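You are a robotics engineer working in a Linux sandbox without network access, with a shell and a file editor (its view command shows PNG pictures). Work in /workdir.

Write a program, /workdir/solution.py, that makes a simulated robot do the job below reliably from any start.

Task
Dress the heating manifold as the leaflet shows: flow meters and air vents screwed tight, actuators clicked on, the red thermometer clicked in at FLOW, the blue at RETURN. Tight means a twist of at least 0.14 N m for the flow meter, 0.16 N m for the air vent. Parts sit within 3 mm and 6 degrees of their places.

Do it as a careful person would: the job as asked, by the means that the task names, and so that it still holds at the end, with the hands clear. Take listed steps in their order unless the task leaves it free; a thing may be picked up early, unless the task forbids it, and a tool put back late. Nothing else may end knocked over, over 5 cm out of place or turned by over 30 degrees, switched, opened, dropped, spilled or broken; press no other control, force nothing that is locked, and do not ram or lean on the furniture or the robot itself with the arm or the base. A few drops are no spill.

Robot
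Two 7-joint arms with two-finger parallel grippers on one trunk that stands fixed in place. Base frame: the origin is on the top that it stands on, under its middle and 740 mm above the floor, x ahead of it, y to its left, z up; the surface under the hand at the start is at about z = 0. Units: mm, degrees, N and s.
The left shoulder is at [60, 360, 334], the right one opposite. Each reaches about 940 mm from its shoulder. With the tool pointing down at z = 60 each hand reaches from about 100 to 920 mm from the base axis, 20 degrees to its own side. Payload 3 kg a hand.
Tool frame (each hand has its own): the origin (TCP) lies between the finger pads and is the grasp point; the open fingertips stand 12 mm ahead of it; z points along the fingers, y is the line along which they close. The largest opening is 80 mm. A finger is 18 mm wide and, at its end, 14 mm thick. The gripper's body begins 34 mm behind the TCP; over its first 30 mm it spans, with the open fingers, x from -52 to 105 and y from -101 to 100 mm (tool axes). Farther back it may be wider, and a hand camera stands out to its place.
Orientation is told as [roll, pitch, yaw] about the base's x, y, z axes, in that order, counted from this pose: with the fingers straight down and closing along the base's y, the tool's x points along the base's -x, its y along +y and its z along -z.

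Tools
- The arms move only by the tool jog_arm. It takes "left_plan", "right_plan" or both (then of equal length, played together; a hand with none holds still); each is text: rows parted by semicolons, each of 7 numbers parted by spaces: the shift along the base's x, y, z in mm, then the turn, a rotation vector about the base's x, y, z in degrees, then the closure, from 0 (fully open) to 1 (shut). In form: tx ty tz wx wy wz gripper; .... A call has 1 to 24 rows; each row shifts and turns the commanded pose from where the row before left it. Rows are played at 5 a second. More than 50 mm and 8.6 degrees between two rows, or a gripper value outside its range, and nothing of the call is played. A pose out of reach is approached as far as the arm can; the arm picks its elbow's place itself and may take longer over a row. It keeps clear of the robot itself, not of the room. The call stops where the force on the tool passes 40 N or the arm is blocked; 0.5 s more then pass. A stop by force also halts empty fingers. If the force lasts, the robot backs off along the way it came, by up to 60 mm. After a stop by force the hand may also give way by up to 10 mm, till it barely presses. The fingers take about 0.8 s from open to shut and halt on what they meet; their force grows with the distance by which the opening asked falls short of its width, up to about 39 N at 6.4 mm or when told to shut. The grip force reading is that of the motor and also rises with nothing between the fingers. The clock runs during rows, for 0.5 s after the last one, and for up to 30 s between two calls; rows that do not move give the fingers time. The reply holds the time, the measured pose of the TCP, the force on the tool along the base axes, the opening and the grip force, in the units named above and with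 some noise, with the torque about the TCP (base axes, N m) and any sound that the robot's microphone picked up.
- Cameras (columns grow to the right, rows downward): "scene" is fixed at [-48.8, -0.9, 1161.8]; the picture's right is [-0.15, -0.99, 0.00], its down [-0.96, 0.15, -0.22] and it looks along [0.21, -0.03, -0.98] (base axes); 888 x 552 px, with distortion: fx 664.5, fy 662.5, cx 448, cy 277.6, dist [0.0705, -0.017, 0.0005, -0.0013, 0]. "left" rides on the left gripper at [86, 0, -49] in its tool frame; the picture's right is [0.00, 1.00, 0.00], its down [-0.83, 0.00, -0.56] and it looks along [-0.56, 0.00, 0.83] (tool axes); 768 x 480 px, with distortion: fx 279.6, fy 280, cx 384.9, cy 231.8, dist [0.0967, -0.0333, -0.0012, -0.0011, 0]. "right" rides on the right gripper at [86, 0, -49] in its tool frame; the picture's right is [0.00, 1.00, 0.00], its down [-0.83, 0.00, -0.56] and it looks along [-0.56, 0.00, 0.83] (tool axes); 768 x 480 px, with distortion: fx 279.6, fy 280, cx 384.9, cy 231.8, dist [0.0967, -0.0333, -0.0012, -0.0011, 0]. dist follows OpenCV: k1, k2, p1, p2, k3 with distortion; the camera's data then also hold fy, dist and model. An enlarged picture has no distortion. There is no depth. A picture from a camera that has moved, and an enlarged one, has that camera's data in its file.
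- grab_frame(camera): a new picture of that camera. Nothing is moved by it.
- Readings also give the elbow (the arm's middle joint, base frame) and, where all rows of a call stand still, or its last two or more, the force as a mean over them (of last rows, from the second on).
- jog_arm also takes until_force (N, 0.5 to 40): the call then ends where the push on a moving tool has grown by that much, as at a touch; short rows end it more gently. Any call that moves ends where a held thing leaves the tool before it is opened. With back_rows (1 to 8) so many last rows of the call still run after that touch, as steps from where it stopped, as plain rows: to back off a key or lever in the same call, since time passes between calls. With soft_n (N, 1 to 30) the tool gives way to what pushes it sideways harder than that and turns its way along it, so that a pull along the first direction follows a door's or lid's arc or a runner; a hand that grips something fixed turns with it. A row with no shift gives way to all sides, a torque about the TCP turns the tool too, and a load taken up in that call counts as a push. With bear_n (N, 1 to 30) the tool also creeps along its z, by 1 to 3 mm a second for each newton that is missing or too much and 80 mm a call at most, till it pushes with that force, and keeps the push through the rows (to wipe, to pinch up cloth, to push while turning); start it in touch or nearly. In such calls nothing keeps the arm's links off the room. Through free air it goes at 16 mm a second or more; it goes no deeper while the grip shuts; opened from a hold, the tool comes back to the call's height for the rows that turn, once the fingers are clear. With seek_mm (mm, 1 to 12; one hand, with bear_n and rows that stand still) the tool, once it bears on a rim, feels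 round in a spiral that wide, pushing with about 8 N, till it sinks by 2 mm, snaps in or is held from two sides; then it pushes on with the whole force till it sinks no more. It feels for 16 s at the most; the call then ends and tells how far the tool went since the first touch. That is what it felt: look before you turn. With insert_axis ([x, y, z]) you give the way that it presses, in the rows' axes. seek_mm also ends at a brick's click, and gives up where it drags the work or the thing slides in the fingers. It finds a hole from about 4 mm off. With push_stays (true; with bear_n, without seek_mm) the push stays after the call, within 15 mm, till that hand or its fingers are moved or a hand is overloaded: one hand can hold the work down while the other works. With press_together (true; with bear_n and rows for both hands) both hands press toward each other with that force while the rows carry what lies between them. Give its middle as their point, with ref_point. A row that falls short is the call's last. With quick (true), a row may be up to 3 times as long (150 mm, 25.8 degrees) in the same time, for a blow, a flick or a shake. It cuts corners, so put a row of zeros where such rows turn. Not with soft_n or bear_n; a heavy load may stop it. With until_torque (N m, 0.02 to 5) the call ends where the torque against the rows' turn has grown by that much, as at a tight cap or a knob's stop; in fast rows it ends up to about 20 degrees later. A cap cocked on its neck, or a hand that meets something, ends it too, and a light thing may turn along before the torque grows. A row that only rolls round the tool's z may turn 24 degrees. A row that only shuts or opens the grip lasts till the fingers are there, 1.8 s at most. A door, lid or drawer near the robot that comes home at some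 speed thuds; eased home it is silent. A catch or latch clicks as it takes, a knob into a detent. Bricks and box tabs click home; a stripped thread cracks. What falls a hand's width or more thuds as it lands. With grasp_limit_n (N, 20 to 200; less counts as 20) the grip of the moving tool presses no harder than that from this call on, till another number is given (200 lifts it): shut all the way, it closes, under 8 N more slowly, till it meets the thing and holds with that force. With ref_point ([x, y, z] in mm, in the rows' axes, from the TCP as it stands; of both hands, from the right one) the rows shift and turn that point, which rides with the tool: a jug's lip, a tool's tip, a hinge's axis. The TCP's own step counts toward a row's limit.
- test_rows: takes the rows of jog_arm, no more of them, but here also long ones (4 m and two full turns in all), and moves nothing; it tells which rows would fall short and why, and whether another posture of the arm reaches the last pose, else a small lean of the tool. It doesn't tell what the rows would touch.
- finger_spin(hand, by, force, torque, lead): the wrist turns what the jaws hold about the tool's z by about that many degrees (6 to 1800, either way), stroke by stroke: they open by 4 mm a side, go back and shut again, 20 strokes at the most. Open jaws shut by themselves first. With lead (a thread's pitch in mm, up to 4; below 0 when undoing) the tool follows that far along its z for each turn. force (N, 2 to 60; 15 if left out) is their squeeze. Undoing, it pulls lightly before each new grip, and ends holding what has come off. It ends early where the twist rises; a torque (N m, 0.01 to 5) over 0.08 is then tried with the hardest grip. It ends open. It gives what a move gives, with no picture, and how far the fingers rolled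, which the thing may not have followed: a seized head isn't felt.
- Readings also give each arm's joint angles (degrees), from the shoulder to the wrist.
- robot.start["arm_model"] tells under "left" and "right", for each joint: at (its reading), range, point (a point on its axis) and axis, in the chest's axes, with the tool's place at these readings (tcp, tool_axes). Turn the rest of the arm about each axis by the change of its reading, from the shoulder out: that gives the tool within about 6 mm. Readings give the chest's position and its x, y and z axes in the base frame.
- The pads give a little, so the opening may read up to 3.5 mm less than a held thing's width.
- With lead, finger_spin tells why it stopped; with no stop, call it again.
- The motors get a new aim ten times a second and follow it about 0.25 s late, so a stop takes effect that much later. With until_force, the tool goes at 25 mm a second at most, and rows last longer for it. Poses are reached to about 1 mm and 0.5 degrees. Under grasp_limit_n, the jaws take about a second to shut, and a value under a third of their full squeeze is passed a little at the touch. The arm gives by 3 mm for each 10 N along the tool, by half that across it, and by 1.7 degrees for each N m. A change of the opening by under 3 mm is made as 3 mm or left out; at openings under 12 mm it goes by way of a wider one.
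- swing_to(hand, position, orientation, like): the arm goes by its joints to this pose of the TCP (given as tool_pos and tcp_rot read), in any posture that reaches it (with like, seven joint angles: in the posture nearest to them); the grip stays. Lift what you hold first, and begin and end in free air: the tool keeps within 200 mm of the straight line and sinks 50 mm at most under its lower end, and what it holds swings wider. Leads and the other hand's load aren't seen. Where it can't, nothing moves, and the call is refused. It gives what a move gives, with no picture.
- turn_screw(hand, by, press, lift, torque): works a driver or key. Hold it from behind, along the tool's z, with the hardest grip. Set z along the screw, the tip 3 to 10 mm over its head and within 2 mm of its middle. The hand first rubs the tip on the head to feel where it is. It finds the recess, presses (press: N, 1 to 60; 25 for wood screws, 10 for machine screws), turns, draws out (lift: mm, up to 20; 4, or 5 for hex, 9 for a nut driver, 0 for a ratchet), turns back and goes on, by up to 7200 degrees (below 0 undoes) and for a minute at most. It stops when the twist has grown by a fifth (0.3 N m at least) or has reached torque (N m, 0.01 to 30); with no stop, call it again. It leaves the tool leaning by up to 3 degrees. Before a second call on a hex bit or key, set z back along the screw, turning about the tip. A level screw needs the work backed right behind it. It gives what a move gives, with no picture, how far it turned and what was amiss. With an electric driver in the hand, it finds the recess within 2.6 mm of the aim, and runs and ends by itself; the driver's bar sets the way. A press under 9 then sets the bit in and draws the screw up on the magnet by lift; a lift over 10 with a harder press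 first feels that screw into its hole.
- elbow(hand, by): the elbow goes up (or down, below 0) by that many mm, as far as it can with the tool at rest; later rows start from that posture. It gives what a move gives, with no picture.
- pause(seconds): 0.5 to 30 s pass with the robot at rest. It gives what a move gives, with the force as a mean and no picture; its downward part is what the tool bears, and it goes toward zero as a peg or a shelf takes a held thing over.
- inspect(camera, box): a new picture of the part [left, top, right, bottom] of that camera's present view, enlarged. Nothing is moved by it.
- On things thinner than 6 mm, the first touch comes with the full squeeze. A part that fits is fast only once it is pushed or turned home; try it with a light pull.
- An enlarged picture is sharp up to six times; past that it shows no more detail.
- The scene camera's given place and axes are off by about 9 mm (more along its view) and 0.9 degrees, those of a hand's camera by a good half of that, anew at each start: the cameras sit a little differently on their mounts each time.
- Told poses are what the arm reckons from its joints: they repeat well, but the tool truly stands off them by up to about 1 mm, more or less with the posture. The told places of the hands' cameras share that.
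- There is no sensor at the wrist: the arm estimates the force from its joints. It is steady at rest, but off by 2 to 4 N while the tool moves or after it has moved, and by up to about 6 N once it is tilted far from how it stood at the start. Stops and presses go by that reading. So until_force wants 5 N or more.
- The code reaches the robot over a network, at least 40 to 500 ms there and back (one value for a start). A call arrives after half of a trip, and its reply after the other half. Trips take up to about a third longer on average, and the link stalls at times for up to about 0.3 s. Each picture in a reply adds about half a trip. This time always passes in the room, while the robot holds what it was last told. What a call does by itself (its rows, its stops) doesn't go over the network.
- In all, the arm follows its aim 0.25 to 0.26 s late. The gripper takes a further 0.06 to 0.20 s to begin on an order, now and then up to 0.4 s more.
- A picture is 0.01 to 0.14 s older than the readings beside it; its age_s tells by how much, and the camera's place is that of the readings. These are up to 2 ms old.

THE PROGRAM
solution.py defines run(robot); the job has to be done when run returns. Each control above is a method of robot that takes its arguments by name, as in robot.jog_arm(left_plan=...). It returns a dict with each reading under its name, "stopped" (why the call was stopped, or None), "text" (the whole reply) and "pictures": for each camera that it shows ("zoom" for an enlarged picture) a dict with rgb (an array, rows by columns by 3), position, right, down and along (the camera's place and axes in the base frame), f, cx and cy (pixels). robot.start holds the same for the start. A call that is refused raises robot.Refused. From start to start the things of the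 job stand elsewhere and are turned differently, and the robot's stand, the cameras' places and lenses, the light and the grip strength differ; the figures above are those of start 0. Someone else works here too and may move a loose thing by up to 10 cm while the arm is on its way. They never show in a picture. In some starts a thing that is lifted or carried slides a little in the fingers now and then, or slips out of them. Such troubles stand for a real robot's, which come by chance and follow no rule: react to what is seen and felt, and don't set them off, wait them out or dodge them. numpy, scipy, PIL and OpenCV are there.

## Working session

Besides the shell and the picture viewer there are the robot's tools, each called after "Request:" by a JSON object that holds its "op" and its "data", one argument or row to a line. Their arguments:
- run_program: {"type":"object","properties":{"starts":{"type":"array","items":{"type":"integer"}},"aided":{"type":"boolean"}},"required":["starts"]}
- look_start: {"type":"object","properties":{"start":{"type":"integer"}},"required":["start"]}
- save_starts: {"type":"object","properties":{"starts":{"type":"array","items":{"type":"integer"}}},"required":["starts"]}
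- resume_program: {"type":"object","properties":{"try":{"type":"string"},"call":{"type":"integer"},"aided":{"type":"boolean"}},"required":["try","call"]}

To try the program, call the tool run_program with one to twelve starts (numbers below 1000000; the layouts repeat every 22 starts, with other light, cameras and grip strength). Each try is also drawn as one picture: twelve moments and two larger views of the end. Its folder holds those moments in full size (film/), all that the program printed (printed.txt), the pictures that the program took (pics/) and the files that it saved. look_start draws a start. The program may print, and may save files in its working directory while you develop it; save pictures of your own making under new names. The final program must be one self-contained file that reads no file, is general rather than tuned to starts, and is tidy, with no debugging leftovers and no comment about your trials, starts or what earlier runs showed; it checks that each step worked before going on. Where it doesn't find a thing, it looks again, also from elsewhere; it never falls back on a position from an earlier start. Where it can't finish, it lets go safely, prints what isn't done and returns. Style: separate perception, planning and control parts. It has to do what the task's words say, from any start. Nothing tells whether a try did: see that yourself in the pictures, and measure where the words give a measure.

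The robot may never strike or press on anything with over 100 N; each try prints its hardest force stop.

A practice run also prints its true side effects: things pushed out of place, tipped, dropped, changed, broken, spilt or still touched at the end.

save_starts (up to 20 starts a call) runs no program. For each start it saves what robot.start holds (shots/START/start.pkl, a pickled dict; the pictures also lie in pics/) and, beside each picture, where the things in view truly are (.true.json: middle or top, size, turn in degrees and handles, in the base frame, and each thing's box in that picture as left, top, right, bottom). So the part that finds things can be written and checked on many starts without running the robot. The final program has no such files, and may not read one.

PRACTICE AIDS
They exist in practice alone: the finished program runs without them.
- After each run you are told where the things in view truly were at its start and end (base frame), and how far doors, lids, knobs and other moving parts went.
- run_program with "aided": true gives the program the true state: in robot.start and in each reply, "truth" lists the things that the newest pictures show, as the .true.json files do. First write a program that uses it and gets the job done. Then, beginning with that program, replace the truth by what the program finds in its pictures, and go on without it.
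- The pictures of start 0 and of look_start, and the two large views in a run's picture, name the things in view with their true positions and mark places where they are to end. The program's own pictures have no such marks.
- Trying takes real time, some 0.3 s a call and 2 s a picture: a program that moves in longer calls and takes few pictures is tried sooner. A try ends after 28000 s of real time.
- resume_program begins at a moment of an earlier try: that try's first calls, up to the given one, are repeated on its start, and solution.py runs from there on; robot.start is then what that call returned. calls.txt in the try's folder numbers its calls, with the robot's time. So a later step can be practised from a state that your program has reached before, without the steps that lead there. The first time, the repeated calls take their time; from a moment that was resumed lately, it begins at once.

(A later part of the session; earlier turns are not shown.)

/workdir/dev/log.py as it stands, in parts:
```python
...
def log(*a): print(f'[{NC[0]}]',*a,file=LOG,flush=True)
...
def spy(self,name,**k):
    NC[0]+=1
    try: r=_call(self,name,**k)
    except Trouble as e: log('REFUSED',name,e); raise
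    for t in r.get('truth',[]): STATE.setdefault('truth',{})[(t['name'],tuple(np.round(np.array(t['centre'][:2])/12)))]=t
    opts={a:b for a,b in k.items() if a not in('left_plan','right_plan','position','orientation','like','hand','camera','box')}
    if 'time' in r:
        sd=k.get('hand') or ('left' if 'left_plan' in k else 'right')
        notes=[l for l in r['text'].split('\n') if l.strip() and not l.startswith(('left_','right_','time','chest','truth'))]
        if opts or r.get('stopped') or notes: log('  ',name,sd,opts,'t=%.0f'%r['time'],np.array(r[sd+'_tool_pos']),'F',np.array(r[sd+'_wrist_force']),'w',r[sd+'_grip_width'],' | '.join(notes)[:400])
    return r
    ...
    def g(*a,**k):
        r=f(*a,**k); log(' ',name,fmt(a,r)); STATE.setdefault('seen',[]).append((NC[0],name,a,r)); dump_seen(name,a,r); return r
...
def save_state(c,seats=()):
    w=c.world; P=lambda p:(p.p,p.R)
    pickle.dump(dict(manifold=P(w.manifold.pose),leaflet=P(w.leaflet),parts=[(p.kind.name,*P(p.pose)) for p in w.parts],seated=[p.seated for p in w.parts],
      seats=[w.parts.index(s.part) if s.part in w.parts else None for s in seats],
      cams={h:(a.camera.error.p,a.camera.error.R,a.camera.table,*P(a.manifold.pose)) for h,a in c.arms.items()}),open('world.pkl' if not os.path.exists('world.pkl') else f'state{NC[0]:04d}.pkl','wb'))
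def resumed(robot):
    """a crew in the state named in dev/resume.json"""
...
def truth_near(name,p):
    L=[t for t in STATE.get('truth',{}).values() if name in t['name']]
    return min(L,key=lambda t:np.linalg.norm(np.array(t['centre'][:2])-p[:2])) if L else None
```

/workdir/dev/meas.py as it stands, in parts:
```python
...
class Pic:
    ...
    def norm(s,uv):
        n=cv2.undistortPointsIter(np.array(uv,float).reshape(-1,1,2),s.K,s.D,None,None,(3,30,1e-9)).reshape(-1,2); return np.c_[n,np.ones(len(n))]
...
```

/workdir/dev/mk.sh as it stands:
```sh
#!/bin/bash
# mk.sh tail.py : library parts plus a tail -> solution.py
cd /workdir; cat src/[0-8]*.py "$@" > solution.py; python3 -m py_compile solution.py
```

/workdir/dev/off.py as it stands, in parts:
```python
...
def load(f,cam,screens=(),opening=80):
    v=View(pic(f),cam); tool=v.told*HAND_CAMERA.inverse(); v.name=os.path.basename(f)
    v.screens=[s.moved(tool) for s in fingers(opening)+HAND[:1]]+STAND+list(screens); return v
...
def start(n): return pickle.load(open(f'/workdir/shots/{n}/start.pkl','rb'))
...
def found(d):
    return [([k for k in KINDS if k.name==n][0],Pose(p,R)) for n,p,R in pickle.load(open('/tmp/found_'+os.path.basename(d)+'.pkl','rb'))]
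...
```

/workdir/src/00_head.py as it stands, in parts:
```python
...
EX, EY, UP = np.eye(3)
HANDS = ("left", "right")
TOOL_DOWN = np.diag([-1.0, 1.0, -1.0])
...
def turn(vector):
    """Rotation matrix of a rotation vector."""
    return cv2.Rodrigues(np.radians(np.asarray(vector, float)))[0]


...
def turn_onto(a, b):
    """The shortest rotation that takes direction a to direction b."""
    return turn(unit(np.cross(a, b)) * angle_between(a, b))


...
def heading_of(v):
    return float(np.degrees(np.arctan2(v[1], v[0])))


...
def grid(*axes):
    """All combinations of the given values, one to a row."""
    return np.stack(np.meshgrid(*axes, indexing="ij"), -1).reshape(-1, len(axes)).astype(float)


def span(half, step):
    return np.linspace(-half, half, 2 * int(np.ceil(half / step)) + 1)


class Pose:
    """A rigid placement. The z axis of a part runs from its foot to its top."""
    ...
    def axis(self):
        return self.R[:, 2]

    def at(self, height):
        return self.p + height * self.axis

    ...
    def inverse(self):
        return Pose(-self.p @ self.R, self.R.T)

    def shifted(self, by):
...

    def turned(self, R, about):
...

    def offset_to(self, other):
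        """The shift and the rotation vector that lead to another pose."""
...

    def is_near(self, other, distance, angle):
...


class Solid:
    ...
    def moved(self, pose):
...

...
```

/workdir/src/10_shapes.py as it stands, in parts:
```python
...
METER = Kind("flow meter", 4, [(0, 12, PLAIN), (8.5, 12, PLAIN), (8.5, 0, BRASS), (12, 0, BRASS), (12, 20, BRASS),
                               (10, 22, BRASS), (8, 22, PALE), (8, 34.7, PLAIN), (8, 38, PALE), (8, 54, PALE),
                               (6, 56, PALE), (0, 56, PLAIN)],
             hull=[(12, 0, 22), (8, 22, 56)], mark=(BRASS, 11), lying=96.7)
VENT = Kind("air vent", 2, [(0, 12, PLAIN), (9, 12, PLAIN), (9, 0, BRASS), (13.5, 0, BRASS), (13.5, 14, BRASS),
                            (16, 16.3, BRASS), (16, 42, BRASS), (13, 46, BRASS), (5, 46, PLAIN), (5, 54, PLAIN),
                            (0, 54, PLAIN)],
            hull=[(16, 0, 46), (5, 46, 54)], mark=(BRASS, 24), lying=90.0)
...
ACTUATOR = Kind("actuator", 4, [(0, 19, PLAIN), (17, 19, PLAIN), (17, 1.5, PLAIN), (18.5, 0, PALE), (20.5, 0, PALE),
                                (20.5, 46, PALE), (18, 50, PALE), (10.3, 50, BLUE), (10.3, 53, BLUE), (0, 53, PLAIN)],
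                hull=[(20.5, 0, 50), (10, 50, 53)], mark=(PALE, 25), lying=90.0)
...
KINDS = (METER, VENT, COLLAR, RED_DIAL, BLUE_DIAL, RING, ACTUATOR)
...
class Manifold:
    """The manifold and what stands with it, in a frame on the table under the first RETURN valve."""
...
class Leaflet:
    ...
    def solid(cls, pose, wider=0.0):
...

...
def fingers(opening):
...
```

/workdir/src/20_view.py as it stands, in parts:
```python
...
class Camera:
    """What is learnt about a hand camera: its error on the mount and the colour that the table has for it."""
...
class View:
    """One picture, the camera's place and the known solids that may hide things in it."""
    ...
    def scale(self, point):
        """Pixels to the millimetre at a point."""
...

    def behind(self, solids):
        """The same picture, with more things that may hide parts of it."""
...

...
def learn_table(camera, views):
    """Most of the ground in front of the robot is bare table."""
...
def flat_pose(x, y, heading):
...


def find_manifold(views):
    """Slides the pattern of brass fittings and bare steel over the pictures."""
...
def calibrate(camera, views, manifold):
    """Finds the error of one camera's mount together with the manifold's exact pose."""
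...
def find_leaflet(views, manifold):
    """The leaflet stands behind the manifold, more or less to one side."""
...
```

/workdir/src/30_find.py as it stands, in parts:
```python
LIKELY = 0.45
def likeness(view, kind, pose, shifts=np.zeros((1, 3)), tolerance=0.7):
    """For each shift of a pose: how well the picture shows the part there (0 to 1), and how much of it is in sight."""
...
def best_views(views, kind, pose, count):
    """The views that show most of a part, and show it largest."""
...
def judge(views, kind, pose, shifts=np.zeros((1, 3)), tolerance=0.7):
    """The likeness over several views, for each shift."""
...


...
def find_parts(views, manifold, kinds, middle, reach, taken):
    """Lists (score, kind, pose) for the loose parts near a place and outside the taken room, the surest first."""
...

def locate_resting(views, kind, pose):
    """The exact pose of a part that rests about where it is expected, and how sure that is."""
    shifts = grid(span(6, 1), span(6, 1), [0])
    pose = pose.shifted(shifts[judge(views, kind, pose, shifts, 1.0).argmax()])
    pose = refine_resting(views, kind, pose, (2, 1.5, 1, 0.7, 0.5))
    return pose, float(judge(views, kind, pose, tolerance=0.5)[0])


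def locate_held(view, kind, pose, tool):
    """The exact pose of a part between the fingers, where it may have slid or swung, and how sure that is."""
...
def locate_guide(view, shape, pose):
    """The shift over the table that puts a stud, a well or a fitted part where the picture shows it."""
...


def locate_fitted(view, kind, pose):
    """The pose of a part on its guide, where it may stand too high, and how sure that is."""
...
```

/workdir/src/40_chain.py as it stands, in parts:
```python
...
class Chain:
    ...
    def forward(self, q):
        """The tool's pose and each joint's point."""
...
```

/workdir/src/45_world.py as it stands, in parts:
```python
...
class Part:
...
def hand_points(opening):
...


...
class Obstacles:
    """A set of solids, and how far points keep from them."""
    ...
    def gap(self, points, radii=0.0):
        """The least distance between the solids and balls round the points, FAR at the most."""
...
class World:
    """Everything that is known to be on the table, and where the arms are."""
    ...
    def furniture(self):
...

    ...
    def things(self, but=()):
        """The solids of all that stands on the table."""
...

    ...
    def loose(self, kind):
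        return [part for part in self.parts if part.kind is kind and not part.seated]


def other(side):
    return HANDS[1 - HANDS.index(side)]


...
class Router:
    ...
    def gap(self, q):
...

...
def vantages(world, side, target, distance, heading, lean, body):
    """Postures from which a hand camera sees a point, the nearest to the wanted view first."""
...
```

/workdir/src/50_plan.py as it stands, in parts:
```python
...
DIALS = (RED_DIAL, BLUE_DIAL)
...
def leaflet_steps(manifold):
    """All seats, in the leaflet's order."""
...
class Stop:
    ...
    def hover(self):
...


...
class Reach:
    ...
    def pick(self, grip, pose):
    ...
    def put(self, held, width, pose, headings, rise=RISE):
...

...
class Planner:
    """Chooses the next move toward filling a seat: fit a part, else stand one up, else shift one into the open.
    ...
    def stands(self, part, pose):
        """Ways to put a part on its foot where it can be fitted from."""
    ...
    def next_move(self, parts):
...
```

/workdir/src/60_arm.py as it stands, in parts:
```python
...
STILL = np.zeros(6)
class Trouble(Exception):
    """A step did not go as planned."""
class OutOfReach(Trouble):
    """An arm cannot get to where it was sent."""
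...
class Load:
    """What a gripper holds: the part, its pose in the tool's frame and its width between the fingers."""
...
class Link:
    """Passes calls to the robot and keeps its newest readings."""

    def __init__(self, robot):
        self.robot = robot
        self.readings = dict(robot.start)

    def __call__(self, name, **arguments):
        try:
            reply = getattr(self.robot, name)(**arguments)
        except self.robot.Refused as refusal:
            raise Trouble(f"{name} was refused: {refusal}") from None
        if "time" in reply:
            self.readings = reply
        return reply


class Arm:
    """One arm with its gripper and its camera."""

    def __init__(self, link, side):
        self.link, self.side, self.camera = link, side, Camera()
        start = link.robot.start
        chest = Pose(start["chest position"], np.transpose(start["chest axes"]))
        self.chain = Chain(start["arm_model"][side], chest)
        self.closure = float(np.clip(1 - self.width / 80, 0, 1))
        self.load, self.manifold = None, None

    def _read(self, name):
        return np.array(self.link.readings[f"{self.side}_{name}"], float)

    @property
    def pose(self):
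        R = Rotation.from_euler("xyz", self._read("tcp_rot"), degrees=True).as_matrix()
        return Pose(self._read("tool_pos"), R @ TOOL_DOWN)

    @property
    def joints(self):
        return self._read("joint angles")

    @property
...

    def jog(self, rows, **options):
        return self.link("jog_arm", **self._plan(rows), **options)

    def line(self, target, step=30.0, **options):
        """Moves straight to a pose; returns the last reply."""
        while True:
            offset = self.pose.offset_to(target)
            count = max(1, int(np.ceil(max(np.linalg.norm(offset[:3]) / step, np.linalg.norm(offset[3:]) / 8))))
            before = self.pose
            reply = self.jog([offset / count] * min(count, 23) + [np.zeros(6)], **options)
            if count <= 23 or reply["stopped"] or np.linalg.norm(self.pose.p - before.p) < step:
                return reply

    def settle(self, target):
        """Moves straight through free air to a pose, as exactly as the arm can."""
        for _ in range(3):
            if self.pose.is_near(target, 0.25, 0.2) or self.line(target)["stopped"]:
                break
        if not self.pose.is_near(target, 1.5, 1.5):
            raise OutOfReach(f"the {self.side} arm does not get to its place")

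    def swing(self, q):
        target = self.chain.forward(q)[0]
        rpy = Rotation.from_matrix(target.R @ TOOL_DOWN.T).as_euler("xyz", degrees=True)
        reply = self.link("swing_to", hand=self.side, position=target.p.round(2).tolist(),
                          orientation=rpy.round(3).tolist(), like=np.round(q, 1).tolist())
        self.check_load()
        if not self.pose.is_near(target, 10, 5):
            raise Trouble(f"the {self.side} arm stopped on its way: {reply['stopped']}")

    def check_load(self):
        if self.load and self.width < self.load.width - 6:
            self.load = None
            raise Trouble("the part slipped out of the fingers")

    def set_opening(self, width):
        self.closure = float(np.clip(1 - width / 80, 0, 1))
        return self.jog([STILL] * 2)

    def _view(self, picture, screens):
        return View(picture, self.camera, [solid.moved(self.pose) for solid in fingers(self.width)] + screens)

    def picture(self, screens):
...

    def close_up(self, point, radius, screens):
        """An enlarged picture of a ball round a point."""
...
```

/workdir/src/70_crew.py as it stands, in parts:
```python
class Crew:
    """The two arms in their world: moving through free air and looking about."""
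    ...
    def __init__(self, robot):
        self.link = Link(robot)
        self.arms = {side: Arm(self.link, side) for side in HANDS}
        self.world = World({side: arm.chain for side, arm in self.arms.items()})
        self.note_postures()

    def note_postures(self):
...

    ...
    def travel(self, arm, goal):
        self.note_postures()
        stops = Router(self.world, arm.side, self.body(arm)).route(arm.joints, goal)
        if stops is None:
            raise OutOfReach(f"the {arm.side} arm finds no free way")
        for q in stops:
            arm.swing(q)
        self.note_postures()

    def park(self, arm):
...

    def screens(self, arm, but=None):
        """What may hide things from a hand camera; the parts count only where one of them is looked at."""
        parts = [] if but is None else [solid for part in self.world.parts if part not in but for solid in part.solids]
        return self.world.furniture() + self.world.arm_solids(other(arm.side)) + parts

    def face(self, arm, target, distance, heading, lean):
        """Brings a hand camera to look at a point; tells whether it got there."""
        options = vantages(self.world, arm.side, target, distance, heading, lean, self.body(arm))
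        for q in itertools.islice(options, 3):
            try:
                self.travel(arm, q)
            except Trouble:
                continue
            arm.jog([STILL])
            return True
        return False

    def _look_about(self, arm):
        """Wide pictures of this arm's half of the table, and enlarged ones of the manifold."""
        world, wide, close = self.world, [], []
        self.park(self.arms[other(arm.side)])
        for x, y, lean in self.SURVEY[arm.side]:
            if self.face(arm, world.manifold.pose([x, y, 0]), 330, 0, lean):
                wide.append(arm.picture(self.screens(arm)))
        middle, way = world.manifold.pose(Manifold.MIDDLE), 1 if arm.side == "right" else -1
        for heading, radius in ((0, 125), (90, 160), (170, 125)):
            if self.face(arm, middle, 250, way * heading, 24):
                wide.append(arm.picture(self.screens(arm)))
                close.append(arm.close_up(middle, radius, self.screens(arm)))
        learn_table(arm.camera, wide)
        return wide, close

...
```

```bash
cd /workdir; python3 - <<'E'
import json,pickle
T=json.load(open('shots/0/pics/000_scene.true.json')) if __import__('os').path.exists('shots/0/pics/000_scene.true.json') else None
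import glob
print(glob.glob('shots/0/*')+glob.glob('shots/0/pics/*'))
f=glob.glob('shots/0/**/*scene.true.json',recursive=True)[0]; T=json.load(open(f))
T=T if isinstance(T,list) else T.get('things',T)
seen=set()
for t in T:
    if t['name'] not in seen: seen.add(t['name']); print(json.dumps(t)[:300])
s=pickle.load(open('shots/0/start.pkl','rb')); print(s['arm_model']['left']['range'], list(s))
E
cat /tmp/plan.txt | cut -c1-400; sed -E 's/(right|left) joints allow[^|]*\|?//; s/stops so far[^|]*//' runs/022*/log.txt | tail -22 | cut -c1-300
```

```text
['shots/0/start.pkl', 'shots/0/pics', 'shots/0/pics/000_scene.png', 'shots/0/pics/000_left.json', 'shots/0/pics/000_left.png', 'shots/0/pics/000_scene.json', 'shots/0/pics/000_scene.true.json', 'shots/0/pics/000_right.true.json', 'shots/0/pics/000_right.png', 'shots/0/pics/000_left.true.json', 'shots/0/pics/000_right.json']
{"name": "locking collar", "centre": [149.0, 119.0, 8.0], "size": [34.0, 34.0, 16.0], "yaw": 125.0, "tilt": 0, "foot_top_z": [0.0, 16.0], "box": [352, 313, 373, 334]}
{"name": "adapter ring", "centre": [254.0, -422.0, 6.0], "size": [33.0, 33.0, 11.0], "yaw": 124.0, "tilt": 0, "foot_top_z": [0.0, 11.0], "box": [642, 209, 662, 229]}
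{"name": "flow meter", "centre": [353.0, 126.0, 11.0], "size": [24.0, 24.0, 56.0], "yaw": 136.0, "tilt": 97, "foot_top_z": [-4.0, 26.0], "box": [332, 198, 357, 228]}
{"name": "valve actuator", "centre": [368.0, -325.0, 27.0], "size": [41.0, 41.0, 53.0], "yaw": -66.0, "tilt": 0, "foot_top_z": [0.0, 53.0], "box": [574, 150, 602, 181]}
[[-164.0, 164.0], [-99.0, 99.0], [-164.0, 164.0], [6.0, 174.0], [-164.0, 164.0], [-33.0, 179.0], [-209.0, 119.0]] ['stopped', 'text', 'time', 'left_tool_pos', 'left_tcp_rot', 'left_wrist_force', 'left_torque', 'left_grip_width', 'left_gripper_force', 'left_joint angles', 'left_elbow', 'right_tool_pos', 'right_tcp_rot', 'right_wrist_force', 'right_torque', 'right_grip_width', 'right_gripper_force', 'right_joint angles', 'right_elbow', 'chest position', 'chest axes', 'pictures', 'arm_model']
0:  Lv^63(2.5,0.3) | Rm^72 Rm Lm^72 Lm Rm~90 Rm^72 Rm Rm~-70s-20 Rm^72 Rm Lv Lv Rc Rc Lc Lc^45 Lc LT RT Lr Lr Lr^-15 Lr Rr^-25 Lr La Ra^70 Ra Ra^70 Ra La^70 La  [106s max 11s]
1:  | Rm Rm^72 Rm Lm^72 Lm Rm~-90s-20 Rm^72 Lm Lv Lv Lc Rc Lc Lc^15(1.8,0.1) Lc LT LT Rr Lr(1.9,0.7) Rr^45 Lr Lr^25(1.8,0.1) Lr La^-15 La Ra^70 La Ra^70 La Ra~e Ra^70 La  [225s max 42s]
2:  **NO early [([483, -161], 92, 90)] | Rm^72 Rm Lm^72 Lm Rm^72 Lm Lm^72(1.7,0.4) Lm Lv **NO air vent at RETURN [([483, -161], 92, 90)] Lc Rc Lc Lc^45 Lc LT LT Rr^25 Rr Lr^25 Lr Rr^35 Lr Rr^25 Lr La^70 La Ra^63 Ra Ra~-90 Ra^70 La Ra~e Ra^70 La  [246s max 39s]
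3:  Lv~110 Lv^63 Rv~90 Rv^63 | Rm Lm Rm Rm~110s-20 Lm^67 Lm Lv Rv Lc Rc Rc Rc RT RT Rr Rr Lr^-25 Lr Lr^-25 Lr Ra Ra^70 Ra La^70 La Ra^70 Ra  [92s max 8s]
4:  | Lm Lm Rm^72 Rm Rm^72 Rm Lv Lv Lc Rc Rc Rc LT RT Rr Lr Lr^15 Lr Lr^25(1.6,0.1) Lr Ra^70 Ra Ra^70 Ra Ra~90 Ra^70 La La~-90 La^70 La  [124s max 20s]
[181]      foot [ 0.4 -0.2  0.6]
[182]    jog_arm right {} t=235 [375.4  54.5 100.2] F [ 0.2 -0.6  2.7] w 54.4  
[183]    jog_arm right {} t=237 [375.   53.9 156. ] F [ 0.3 -0.1 -1.3] w 54.4  
[184]   locate_fitted red thermometer d=[-0.1  0.2  0.6] ang=0.3 s=0.96
[184] MOVE air vent at RETURN left Grip(width=32, height=37, tilt=0.0, ahead=0.0, skew=0.0, endwise=False) True [ 488.  -188.3   26.9]
[185]    swing_to right {} t=242 [ 385.9 -332.1  915.3] F [ 1.1 -0.7 -1.9] w 54.4 
[186]    jog_arm left {} t=244 [385.7 388.2 915.6] F [3.5 0.8 0.3] w 46.4  
[187]    swing_to left {} t=246 [615.3 166.6 685. ] F [1.2 0.2 0. ] w 46.4 
[188]    swing_to left {} t=248 [606.5 -67.  418.5] F [ 1.   0.1 -0.3] w 46.4 
[189]    swing_to left {} t=250 [ 488.3 -188.1  200.1] F [ 1.4  0.3 -0.6] w 46.4 
[190]    swing_to left {} t=251 [ 487.8 -188.4  102.2] F [ 0.5  0.4 -1. ] w 46.4 
[191]    jog_arm left {} t=252 [ 487.7 -188.2  102. ] F [ 0.5  0.4 -0.9] w 46.4  
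[192]    jog_arm left {} t=253 [ 488.6 -188.2  101. ] F [ 0.2  0.4 -0.4] w 46.4  
[193]    jog_arm left {} t=254 [ 487.8 -188.1  102.4] F [ 0.4  0.5 -1. ] w 46.4  
[194]   locate_resting air vent d=[ 1.9 -0.2  0. ] ang=0.1 s=0.88
[195]    jog_arm left {} t=255 [ 489.4 -188.9  101.4] F [ 1.   0.2 -1. ] w 46.4  
[196]    jog_arm left {} t=256 [ 490.9 -188.8  102.7] F [ 1.3 -0.1 -1.3] w 46.4  
[197]    jog_arm left {} t=257 [ 489.8 -188.   101.2] F [ 1.3 -0.5 -1.9] w 46.4  
[198]    jog_arm left {'until_force': 14} t=260 [ 489.6 -188.5   37.6] F [0.1 0.8 0.4] w 46.4  
[199]    jog_arm left {'until_force': 8} t=261 [ 489.2 -188.6   36.7] F [0.1 0.9 0.5] w 46.4  
[200]    jog_arm left {} t=262 [ 489.6 -188.8   36.7] F [ 0.1  1.2 -0.3] w 31.3  
[201]    jog_arm left {} t=264 [ 489.2 -188.5  101.4] F [ 0.5  0.9 -0.5] w 0.0  | stopped in row 4 (left hand): the held thing left the tool; the commanded pose is now the measured one
```

```bash
cd /workdir; python3 - <<'E'
import re
p='src/60_arm.py'; s=open(p).read()
s=s.replace('''    """Passes calls to the robot and keeps its newest readings."""

    def __init__(self, robot):
        self.robot = robot
        self.readings = dict(robot.start)
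''','''    """Passes calls to the robot, and keeps its newest readings and what it has heard."""

    def __init__(self, robot):
        self.robot = robot
        self.readings, self.heard = dict(robot.start), ""
''')
s=s.replace('''            self.readings = reply
        return reply
''','''            self.readings = reply
            self.heard += "".join(line for line in reply["text"].splitlines() if line.startswith("heard"))
        return reply
''')
s=s.replace('''    """One arm with its gripper and its camera."""
''','''    """One arm with its gripper and its camera. Its aim is the pose that it was last told to hold."""
''')
s=s.replace('''        self.closure = float(np.clip(1 - self.width / 80, 0, 1))
        self.load, self.manifold = None, None
''','''        self.aim, self.opening = self.pose, self.width
        self.load, self.manifold = None, None
''')
a=s.index('    @property\n    def force(self):'); b=s.index('    def _view(self')
s=s[:a]+'''    def jog(self, rows, **options):
        closure = np.clip(1 - self.opening / 80, 0, 1)
        plan = ";".join(" ".join(f"{value:.3f}" for value in (*row, closure)) for row in rows)
        reply = self.link("jog_arm", **{f"{self.side}_plan": plan}, **options)
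        for row in rows:
            self.aim = Pose(self.aim.p + row[:3], turn(row[3:]) @ self.aim.R)
        if reply["stopped"] or "bear_n" in options or not self.pose.is_near(self.aim, 4, 3):
            self.aim = self.pose
        self._check_load()
        return reply

    def line(self, target, step=30.0, **options):
        """Moves straight toward a pose."""
        offset = self.aim.offset_to(target)
        count = int(max(np.linalg.norm(offset[:3]) / step, np.linalg.norm(offset[3:]) / 8)) + 1
        self.jog([offset / count] * min(count, 23) + [STILL], **options)

    def settle(self, target):
        """Moves straight through free air to a pose, as exactly as the arm can."""
        self.line(target)
        if not self.pose.is_near(target, 1.3, 1):
            self.aim = self.pose
            self.line(target)
        if not self.pose.is_near(target, 2, 1.5):
            raise OutOfReach(f"the {self.side} arm does not get to its place")

    def roll(self, angle):
        """Turns the tool about its own axis, the way that tightens a screw if the angle is positive."""
        count = int(abs(angle) / 15) + 1
        self.jog([np.r_[0, 0, 0, self.aim.axis * angle / count]] * count + [STILL])

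    def push(self, force, rows=8, **options):
        """Bears straight down with a force."""
        self.jog([STILL] * rows, bear_n=force, insert_axis=[0, 0, -1], **options)

    def spin(self, angle, **options):
        """Turns a screw in by strokes and ends open; tells whether the twist rose."""
        reply = self.link("finger_spin", hand=self.side, by=round(angle), **options)
        self.aim, self.opening = self.pose, self.width
        return any(word in (reply["stopped"] or "") for word in ("twist", "too hard"))

    def swing(self, q):
        target = self.chain.forward(q)[0]
        rpy = Rotation.from_matrix(target.R @ TOOL_DOWN.T).as_euler("xyz", degrees=True)
        reply = self.link("swing_to", hand=self.side, position=target.p.round(2).tolist(),
                          orientation=rpy.round(3).tolist(), like=np.round(q, 1).tolist())
        self.aim = target if self.pose.is_near(target, 4, 3) and not reply["stopped"] else self.pose
        self._check_load()
        if not self.pose.is_near(target, 10, 5):
            raise OutOfReach(f"the {self.side} arm stopped on its way: {reply['stopped']}")

    def _check_load(self):
        if self.load and self.width < self.load.width / 2:
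            name, self.load = self.load.part.kind.name, None
            raise Trouble(f"the {name} slipped out of the fingers")

    def grip(self, force=200):
        self.opening = 0.0
        self.jog([STILL] * 2, grasp_limit_n=force)

    def open(self, width):
        self.load, self.opening = None, width
        self.jog([STILL] * 2)

'''+s[b:]
open(p,'w').write(s)

p='src/70_crew.py'; s=open(p).read()
s=s.replace('''            arm.swing(q)
        self.note_postures()
''','''            arm.swing(q)
''').replace('''        self.world = World({side: arm.chain for side, arm in self.arms.items()})
        self.note_postures()
''','''        self.world = World({side: arm.chain for side, arm in self.arms.items()})
        self.doubted = []
''').replace('''        parts = [] if but is None''','''        self.note_postures()
        parts = [] if but is None''').replace('''        options = vantages(''','''        self.note_postures()
        options = vantages(''')
a=s.index('    def _look_about(')
s=s[:a]+'''    def _take_turn(self, arm):
        """Gives the table to one arm."""
        self.park(self.arms[other(arm.side)])

    def _sweep(self, arm):
        """Wide pictures of this arm's half of the table."""
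        self._take_turn(arm)
        return [arm.picture(self.screens(arm)) for x, y, lean in self.SURVEY[arm.side]
                if self.face(arm, self.world.manifold.pose([x, y, 0]), 330, 0, lean)]

    def _circle(self, arm):
        """Wide and enlarged pictures of the manifold from three sides."""
        wide, close = [], []
        middle, way = self.world.manifold.pose(Manifold.MIDDLE), 1 if arm.side == "right" else -1
        for heading, radius in ((0, 125), (90, 160), (170, 125)):
            if self.face(arm, middle, 250, way * heading, 24):
                wide.append(arm.picture(self.screens(arm)))
                close.append(arm.close_up(middle, radius, self.screens(arm)))
        return wide, close

    def _spot_manifold(self):
        """Finds the manifold roughly: in the scene camera, with the arms out of the way if need be, else by hand."""
        scene = View(self.link.robot.start["pictures"]["scene"], Camera())
        learn_table(scene.camera, [scene])
        if manifold := find_manifold([scene]):
            return manifold
        for arm in self.arms.values():
            self.park(arm)
        if manifold := find_manifold([View(self.link("grab_frame", camera="scene")["pictures"]["scene"], scene.camera)]):
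            return manifold
        for arm in self.arms.values():
            self._take_turn(arm)
            if self.face(arm, np.array([350.0, 0, 0]), 450, 0, 20):
                view = arm.picture(self.screens(arm))
                learn_table(arm.camera, [view])
                if manifold := find_manifold([view]):
                    return manifold
        raise Trouble("the manifold is nowhere to be seen")

    def survey(self):
        """Finds the manifold, the leaflet and the parts, and calibrates both hand cameras on the manifold."""
        world, wide, close = self.world, {}, {}
        world.manifold = self._spot_manifold()
        for side, arm in self.arms.items():
            sweep, (circle, close[side]) = self._sweep(arm), self._circle(arm)
            wide[side] = sweep + circle
            learn_table(arm.camera, wide[side])
        rough = find_manifold(sum(wide.values(), [])) or world.manifold
        for side, arm in self.arms.items():
            arm.manifold = calibrate(arm.camera, wide[side] + close[side], rough)
        left, right = (arm.manifold.pose for arm in self.arms.values())
        world.manifold = Manifold(flat_pose(*(left.p + right.p)[:2] / 2, heading_of(left.R[:, 0] + right.R[:, 0])))
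        world.leaflet = find_leaflet(sum(wide.values(), []), world.manifold)
        world.surveyed = True
        self._recount([view.behind(world.furniture()) for side in HANDS for view in wide[side] + close[side]])

    def _recount(self, views, middle=None, reach=(360, 650)):
        """Forgets the loose parts that the pictures show to be gone, and notes those that were missing."""
        world = self.world
        middle = [340, world.manifold.pose.p[1]] if middle is None else middle
        world.parts = [part for part in world.parts if part.seated or not is_gone(views, part.kind, part.pose)]
        for _, kind, pose in find_parts(views, world.manifold, world.missing(), middle, reach, world.things()):
            doubts = sum(part.kind is kind and np.linalg.norm(part.middle - kind.middle(pose)) < 8
                         for part in self.doubted)
            if kind in world.missing() and doubts < 2:
                world.parts.append(Part(kind, pose))

    def doubt(self, part):
        """A close look did not show a part where it was thought to be."""
        self.world.parts.remove(part)
        self.doubted.append(Part(part.kind, part.pose))

    def search_near(self, arm, point):
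        """Looks from two sides at the table round a point."""
        point = np.r_[point[:2], 0]
        self._take_turn(arm)
        heading = heading_of(point - arm.chain.shoulder)
        views = [arm.picture(self.screens(arm)) for swing in (-45, 45) if self.face(arm, point, 260, heading + swing, 12)]
        self._recount(views, point, (170, 170))

    def search_everywhere(self):
        self._recount([view for arm in self.arms.values() for view in self._sweep(arm) + self._circle(arm)[0]])


'''
s=s.replace('_take_turn','take_turn')
open(p,'w').write(s)

p='src/45_world.py'; s=open(p).read()
s=s.replace('''        return [part for part in self.parts if part.kind is kind and not part.seated]
''','''        return [part for part in self.parts if part.kind is kind and not part.seated]

    def missing(self):
        """The kinds of which not all parts have been found."""
        return [kind for kind in KINDS if sum(part.kind is kind for part in self.parts) < kind.count]
''')
open(p,'w').write(s)

p='src/30_find.py'; s=open(p).read()
s=s.replace('''def locate_resting(''','''def is_gone(views, kind, pose):
    """Whether the pictures have a good sight of a part's place and do not show it there."""
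    clear = [view for view in best_views(views, kind, pose, 3)
             if likeness(view, kind, pose)[1][0] > 0.9 and view.scale(pose.p) > 0.7]
    shifts = grid(span(3, 1.5), span(3, 1.5), [0])
    return bool(clear) and max(judge([view], kind, pose, shifts).max() for view in clear) < 0.8 * LIKELY


def locate_resting(''')
open(p,'w').write(s)
E
cat > src/75_handling.py <<'E'
class Handling:
    """One move of one part, each step of it checked by sight or by feel."""

    PITCH = 1.5
    # The squeeze under which the fingers slip on a screwed part at about twice the twist that makes it tight.
    TIGHTENING = {METER: 200, VENT: 25}
    CLICKING = (ACTUATOR, *DIALS)

    def __init__(self, crew, move):
        self.crew, self.world, self.move = crew, crew.world, move
        self.arm, self.part, self.kind = crew.arms[move.side], move.part, move.part.kind
        self.stop, self.pick = move.pick, move.pick.tool

    def run(self):
        self._take()
        self._approach(self.move.put)
        if self.move.seat:
            self._fit(self.move.seat)
        else:
            self._put_down(self.move.goal)

    def recover(self):
        """After trouble: puts back what is held, frees the hand and looks at what lies round the place."""
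        arm, place = self.arm, self.arm.pose.p
        if arm.opening == 0 and not arm.load:
            arm.open(self.stop.opening)
        if np.linalg.norm((place - self.stop.tool.p)[:2]) < 25 and place[2] < self.stop.hover.p[2] - 3:
            self._rise()
        if arm.load:
            self._approach(self.move.pick)
            self._lower(self.pick, 10)
            self._let_go(self.pick * self.move.grip.held)
            place = self.pick.p
        self.crew.search_near(arm, place)

    def _close_up(self, shape, pose, but=(), screens=()):
        radius = np.hypot(shape.radius, shape.height / 2) + 12
        return self.arm.close_up(pose.at(shape.height / 2), radius, [*self.crew.screens(self.arm, but), *screens])

    def _approach(self, stop):
        self.stop = stop
        self.crew.travel(self.arm, stop.joints)
        self.arm.settle(stop.hover)

    def _rise(self):
        aim = self.arm.aim
        self.arm.line(Pose([*aim.p[:2], self.stop.hover.p[2]], aim.R))

    def _lower(self, target, force):
        """Goes down to a pose, unless something is in the way; returns how far short of it the tool stays."""
        self.arm.line(target, until_force=force)
        return self.arm.pose.p[2] - target.p[2]

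    def _see_part(self):
        """Measures where the part rests under the hand."""
        part = self.part
        pose, score = locate_resting([self._close_up(self.kind, part.pose, [part])], self.kind, part.pose)
        if score < LIKELY:
            self.crew.doubt(part)
            raise Trouble(f"the {self.kind.name} is not where it was expected")
        part.pose = pose

    def _take(self):
        arm, part, grip, stop = self.arm, self.part, self.move.grip, self.move.pick
        self.crew.take_turn(arm)
        arm.open(stop.opening)
        self._approach(stop)
        planned = Part(self.kind, part.pose)
        self._see_part()
        swing = np.eye(3) if part.pose.axis[2] > 0.95 else turn_onto(planned.pose.axis, part.pose.axis)
        self.pick = stop.tool.turned(swing, planned.middle).shifted(part.middle - planned.middle)
        arm.settle(self.pick.shifted((stop.rise - 8) * UP))
        if self._lower(self.pick, 14) > 2.5:
            raise Trouble(f"the fingers met something on their way to the {self.kind.name}")
        arm.grip()
        self.world.parts.remove(part)
        if not grip.width - 5 < arm.width < grip.straddle + 3:
            raise Trouble(f"the fingers did not close on the {self.kind.name}")
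        arm.load = Load(part, grip.held, arm.width)
        self._rise()

    def _see_load(self):
        """Measures how the part sits in the fingers."""
        arm, tool = self.arm, self.arm.pose
        expected = tool * arm.load.held
        pose, score = locate_held(self._close_up(self.kind, expected), self.kind, expected, tool)
        if score < 0.8 * LIKELY:
            raise Trouble(f"the {self.kind.name} does not sit in the fingers as it should")
        arm.load.held = tool.inverse() * pose

    def _tool_for(self, goal):
        """The pose of the tool, turned as little as may be, that has the load at a goal."""
        tool = self.stop.tool
        pose = tool * self.arm.load.held
        tool = tool.turned(turn_onto(pose.axis, goal.axis), pose.p).shifted(goal.p - pose.p)
        hand = tool(hand_points(round(self.arm.width + 4)))
        if min(hand[:, 2].min(), Obstacles(self.world.things()).gap(hand)) < -2:
            raise Trouble(f"the {self.kind.name} has slid too far in the fingers")
        return tool

    def _let_go(self, pose):
        self.part.pose = pose
        self.world.parts.append(self.part)
        self.arm.open(self.stop.opening)
        self._rise()

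    def _put_down(self, goal):
        self._see_load()
        tool = self._tool_for(goal)
        self.arm.settle(tool.shifted(25 * UP))
        if self._lower(tool.shifted(-0.5 * UP), 12) > 10:
            raise Trouble(f"something is in the way of putting the {self.kind.name} down")
        self._let_go(goal)
        self._see_part()

    def _neighbours(self, seat):
        """The parts that share a seat's axis."""
        return [part for part in self.world.parts if part.pose.is_near(seat.base, 8, 180)]

    def _see_seat(self, seat):
        """The seat's pose as this arm's camera sees it."""
        arm = self.arm
        own = arm.manifold.pose * self.world.manifold.pose.inverse()
        load = [solid.moved(arm.pose * arm.load.held) for solid in self.kind.solids]
        view = self._close_up(seat.guide, own * seat.base, self._neighbours(seat), load)
        return (own * seat.pose).shifted(locate_guide(view, seat.guide, own * seat.base))

    def _height_over(self, pose):
        return (self.arm.pose * self.arm.load.held).p[2] - pose.p[2]

    def _insert(self, seat, pose):
        """Brings the part over or into its guide; tells whether it passed the rim."""
        arm, tool = self.arm, self._tool_for(pose.shifted(seat.drop * UP))
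        arm.settle(tool.shifted((seat.mouth - seat.drop + 6) * UP))
        if seat.drop:
            return self._lower(tool, 16) < 3
        arm.push(8, 14)
        if self._height_over(pose) > seat.mouth - 2.5:
            arm.push(10, seek_mm=4)
        return self._height_over(pose) < seat.mouth - 2.5

    def _click(self):
        """Presses the part home; tells whether it snapped in."""
        for force in (16, 27, 34):
            if "snap" not in self.arm.link.heard:
                self.arm.push(force)
        return "snap" in self.arm.link.heard

    def _screw(self, pose, height):
        """Runs the part down its thread from a height, and tightens it until the fingers slip."""
        arm, grip = self.arm, self.move.grip
        arm.open(grip.width + 10)
        arm.settle(Pose(pose.at(grip.height + height), turn_onto(arm.aim.axis, -UP) @ arm.aim.R))
        if height > 1:
            arm.spin(360 * (height - 0.7) / self.PITCH, force=15, lead=self.PITCH)
        if not any(arm.spin(480, force=15, lead=self.PITCH, torque=0.25) for _ in range(2)):
            raise Trouble(f"the {self.kind.name} does not come tight")
        arm.settle(Pose(pose.at(grip.height), turn_onto(arm.aim.axis, -UP) @ arm.aim.R))
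        arm.roll(min(0.0, arm.chain.high[6] - 110 - arm.joints[6]))
        arm.grip(self.TIGHTENING[self.kind])
        arm.roll(90)

    def _see_fitted(self, seat, pose):
        """How far above its place the part stands."""
        seen, score = locate_fitted(self._close_up(self.kind, pose, self._neighbours(seat)), self.kind, pose)
        if score < LIKELY:
            self.crew.doubt(self.part)
            raise Trouble(f"the {seat.name} is not seen on its place")
        return seen.p[2] - pose.p[2]

    def _fit(self, seat):
        arm = self.arm
        for _ in range(3):
            self._see_load()
            pose = self._see_seat(seat)
            arm.link.heard = ""
            if self._insert(seat, pose) and (self.kind not in self.CLICKING or self._click()):
                break
            self._rise()
        else:
            raise Trouble(f"the {seat.name} does not go on")
        if self.kind in self.TIGHTENING:
            self._screw(pose, self._height_over(pose))
        self._let_go(seat.pose)
        if self._see_fitted(seat, pose) > 2:
            raise Trouble(f"the {seat.name} stands too high")
        self.part.seated, seat.part = True, self.part


E
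cat > src/80_job.py <<'E'
# ======================================================================================
# The job
# ======================================================================================


class Job:
    """Fills the seats one after the other."""

    MOVES_PER_SEAT = 12

    def __init__(self, robot):
        self.crew = Crew(robot)
        self.world, self.seats, self.failed = self.crew.world, [], []

    def _carry_out(self, move):
        """Makes a move; a pose of the tool at which things go wrong again is avoided from then on."""
        handling = Handling(self.crew, move)
        try:
            handling.run()
        except Trouble as trouble:
            print(f"Trying again: {trouble}.")
            tool = handling.stop.tool
            if isinstance(trouble, OutOfReach) or sum(tool.is_near(pose, 15, 12) for pose in self.failed) > 1:
                self.world.barred[move.side].append(tool)
            self.failed.append(tool)
            handling.recover()

    def _free_vents(self):
        """Moves air vents that the flow meters would bar the way to."""
        coming = [solid for seat in self.seats if seat.kind is METER for solid in Part(METER, seat.pose).solids]
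        seat = next(seat for seat in self.seats if seat.kind is VENT)
        for _ in range(3 * VENT.count):
            planner = Planner(self.world, seat, coming)
            moves = (planner.next_move([part]) for part in self.world.loose(VENT))
            move = next((move for move in moves if move and not move.seat), None)
            if move is None:
                return
            self._carry_out(move)

    def _fill(self, seat):
        searched = 0
        for _ in range(self.MOVES_PER_SEAT):
            parts = self.world.loose(seat.kind)
            move = Planner(self.world, seat).next_move(parts) if parts else None
            if move:
                self._carry_out(move)
                if seat.part:
                    return
            elif searched < 2:
                searched += 1
                self.crew.search_everywhere()
            else:
                raise Trouble(f"there is no {seat.kind.name} that the arms can get at")
        raise Trouble(f"the {seat.name} could not be fitted")

    def work(self):
        self.crew.survey()
        self.seats = leaflet_steps(self.world.manifold)
        self._free_vents()
        for seat in self.seats:
            self._fill(seat)

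    def withdraw(self):
        for arm in self.crew.arms.values():
            self.crew.park(arm)

    def report(self):
        left = [seat.name for seat in self.seats if not seat.part]
        print("The manifold is dressed." if self.seats and not left else f"Not done: {', '.join(left) or 'everything'}.")


def run(robot):
    job = Job(robot)
    for step in (job.work, job.withdraw):
        try:
            step()
        except Trouble as trouble:
            print(f"Giving up: {trouble}.")
    job.report()
E
python3 - <<'E'
p='/workdir/dev/log.py'; s=open(p).read()
s=s.replace('''if l.strip() and not l.startswith(('left_','right_','time','chest','truth'))]''','''if l.strip() and not l.startswith(('left_','right_','time','chest','truth','stops so far')) and 'joints allow' not in l]''')
s=s.replace("'position','orientation','like','hand','camera','box')}","'position','orientation','like','hand','camera','box','insert_axis')}")
s=s.replace("if opts or r.get('stopped') or notes: log(","if opts or r.get('stopped') or notes or 1: log('*' if opts or notes else ' ',")
s=s.replace("'  ',name,sd,opts,","name,sd[0],opts or '',")
s=s.replace("'w',r[sd+'_grip_width'],","'w',r[sd+'_grip_width'],'q7',r[sd+'_joint angles'][6],")
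s=s.replace("for t in r.get('truth',[]): STATE.setdefault('truth',{})[(t['name'],tuple(np.round(np.array(t['centre'][:2])/12)))]=t","if r.get('truth'): STATE['truth']=r['truth']")
s=s.replace("STATE.get('truth',{}).values()","STATE.get('truth',[])")
open(p,'w').write(s)
E
cat > dev/t_job.py <<'E'
import traceback
_carry=Job._carry_out
def carry(self,mv):
    save_state(self.crew,self.seats); g=mv.grip
    log('MOVE',mv.seat.name if mv.seat else mv.part.kind.name+(' ^' if mv.goal.axis[2]>.99 else ' ~'),mv.side,f'h{g.height} t{g.tilt} s{g.skew} e{int(g.endwise)}',mv.part.middle,'->',mv.part.kind.middle(mv.goal),f'cost {mv.pick.cost:.1f} {mv.put.cost:.1f} cpu {time.process_time():.0f}')
    _carry(self,mv)
Job._carry_out=carry
_T=Trouble.__init__
def _ti(self,*a): _T(self,*a); log('TROUBLE',*a)
Trouble.__init__=_ti
_rc=Crew._recount
def rc(self,*a,**k):
    old=list(self.world.parts); _rc(self,*a,**k)
    log('RECOUNT gone',[(p.kind.name,p.middle.round().tolist()) for p in old if p not in self.world.parts],'new',[(p.kind.name,p.middle.round().tolist()) for p in self.world.parts if p not in old] if old else len(self.world.parts),'missing',[k.name for k in self.world.missing()])
Crew._recount=rc
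if os.path.exists('/workdir/dev/hook.py'): exec(open('/workdir/dev/hook.py').read())
def run(robot):
    c,seats=resumed(robot); job=Job(robot)
    try:
        if c is None: job.work()
        else:
            job.crew,job.world,job.seats=c,c.world,seats
            if not any(s.part for s in seats): job._free_vents()
            for seat in seats:
                if not seat.part: job._fill(seat)
    except Trouble as t: print('Giving up',t); log(traceback.format_exc())
    try: job.withdraw()
    except Trouble as t: print('withdraw',t)
    job.report(); print('calls',NC[0],'t',job.crew.link.readings['time'],'cpu',round(time.process_time()))
E
cat > dev/hook.py <<'E'
def tr(h,tag):
    r=h.arm.link('grab_frame',camera=h.arm.side); t=truth_near(h.kind.name,h.arm.pose.p); log('   TRUTH',tag,t and (t['centre'],t['yaw'],t['tilt']))
_spin=Arm.spin; _roll=Arm.roll; CUR={}
_scr=Handling._screw
def scr(self,*a): CUR['h']=self; tr(self,'start'); _scr(self,*a)
Handling._screw=scr
def spin(self,*a,**k): r=_spin(self,*a,**k); tr(CUR['h'],'spin'); return r
def roll(self,a): _roll(self,a); a>0 and tr(CUR['h'],'roll')
Arm.spin=spin; Arm.roll=roll
E
dev/mk.sh dev/log.py dev/t_job.py; cat /tmp/plan.txt | tail -n +6 | cut -c1-400
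```

```text
5:  Lv~110 Lv^63 | Rm Lm^72 Lm Lm^72 Lm **NO flow meter 4 [([364, 120], -29, 97)] Lv Lv Rc Rc^-15 Rc Rc^45 Rc Rc^-25(2.1,0.1) Rc **NO red thermometer at FLOW [([456, -72], -89, 47)] LT Rr Lr Lr **NO adapter ring 4 [([124, -490], 0, 0)] La La~90 La^70 La La~90 La^63 La Ra~e Ra^70 La  [139s max 36s]
8:  Lv~-90 Lv^63 | Rm^72 Rm Rm^72 Rm Lm~-90 Rm^72 Rm Rm~110 Rm^72 Rm Lv Lv Lc Rc Rc Rc RT LT15 Rr Lr Lr Lr^15 Lr La Ra^70 Ra La^63 La La~90 La^70 La  [105s max 8s]
```

Request:
{"op": "resume_program", "data": {
  "try": "021_start0",
  "call": 50,
  "aided": true
}}

```text
start 0: the program ran to its end; ended at 2621 s after 1226 calls; force stops 0; side effects: none; picture: runs/024_start0/film.png
truly, at the start (base frame, mm): locking collar middle [149.0, 119.0, 8.0], turned 125.0 degrees; adapter ring middle [254.0, -422.0, 6.0], turned 124.0 degrees; locking collar middle [90.0, 160.0, 8.0], turned -8.0 degrees; adapter ring middle [172.0, -166.0, 6.0], turned -134.0 degrees; locking collar middle [213.0, 142.0, 8.0], turned -172.0 degrees; adapter ring middle [585.0, -314.0, 6.0], turned 143.0 degrees; locking collar middle [177.0, 25.0, 8.0], turned -61.0 degrees; adapter ring middle [294.0, -322.0, 6.0], turned -150.0 degrees; flow meter middle [353.0, 126.0, 11.0], turned 136.0 degrees; valve actuator middle [368.0, -325.0, 27.0], turned -66.0 degrees; flow meter middle [213.0, 209.0, 11.0], turned -69.0 degrees; valve actuator middle [377.0, -410.0, 21.0], turned -35.0 degrees; flow meter middle [454.0, 182.0, 11.0], turned 139.0 degrees; valve actuator middle [478.0, -328.0, 21.0], turned -125.0 degrees; flow meter middle [328.0, 299.0, 11.0], turned -170.0 degrees; valve actuator middle [515.0, -504.0, 21.0], turned -98.0 degrees
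truly, at the end (base frame, mm): locking collar middle [375.0, -65.0, 74.0], turned 59.0 degrees; adapter ring middle [285.0, -116.0, 72.0], turned 18.0 degrees; locking collar middle [375.0, -165.0, 74.0], turned -116.0 degrees; adapter ring middle [285.0, -15.0, 72.0], turned -159.0 degrees; locking collar middle [375.0, -15.0, 74.0], turned 147.0 degrees; adapter ring middle [571.0, -314.0, 6.0], turned 135.0 degrees; locking collar middle [375.0, -115.0, 74.0], turned -178.0 degrees; adapter ring middle [285.0, -66.0, 72.0], turned 130.0 degrees; flow meter middle [375.0, -165.0, 94.0], turned -153.0 degrees; valve actuator middle [368.0, -325.0, 27.0], turned -66.0 degrees; flow meter middle [375.0, -115.0, 94.0], turned 13.0 degrees; valve actuator middle [377.0, -410.0, 21.0], turned -35.0 degrees; flow meter middle [375.0, -65.0, 94.0], turned -83.0 degrees; valve actuator middle [478.0, -328.0, 21.0], turned -125.0 degrees; flow meter middle [375.0, -15.0, 94.0], turned -41.0 degrees; valve actuator middle [515.0, -504.0, 21.0], turned -98.0 degrees
Trying again: swing_to was refused: it found no way there; nothing moved.
Trying again: the adapter ring has slid too far in the fingers.
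Trying again: the adapter ring has slid too far in the fingers.
Trying again: the adapter ring has slid too far in the fingers.
Trying again: the adapter ring has slid too far in the fingers.
Trying again: the adapter ring has slid too far in the fingers.
Trying again: the adapter ring has slid too far in the fingers.
Trying again: the adapter ring has slid too far in the fingers.
Trying again: the adapter ring has slid too far in the fingers.
Trying again: the adapter ring has slid too far in the fingers.
Trying again: the adapter ring has slid too far in the fingers.
Trying again: the adapter ring has slid too far in the fingers.
Trying again: the adapter ring has slid too far in the fingers.
Trying again: the adapter ring has slid too far in the fingers.
Trying again: the adapter ring has slid too far in the fingers.
Trying again: the adapter ring has slid too far in the fingers.
Trying again: the adapter ring has slid too far in the fingers.
Trying again: the adapter ring has slid too far in the fingers.
Trying again: the adapter ring has slid too far in the fingers.
Giving up the adapter ring 4 could not be fitted
Not done: adapter ring 4, actuator 1, actuator 2, actuator 3, actuator 4.
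calls 1276 t 2620.5 cpu 355
```

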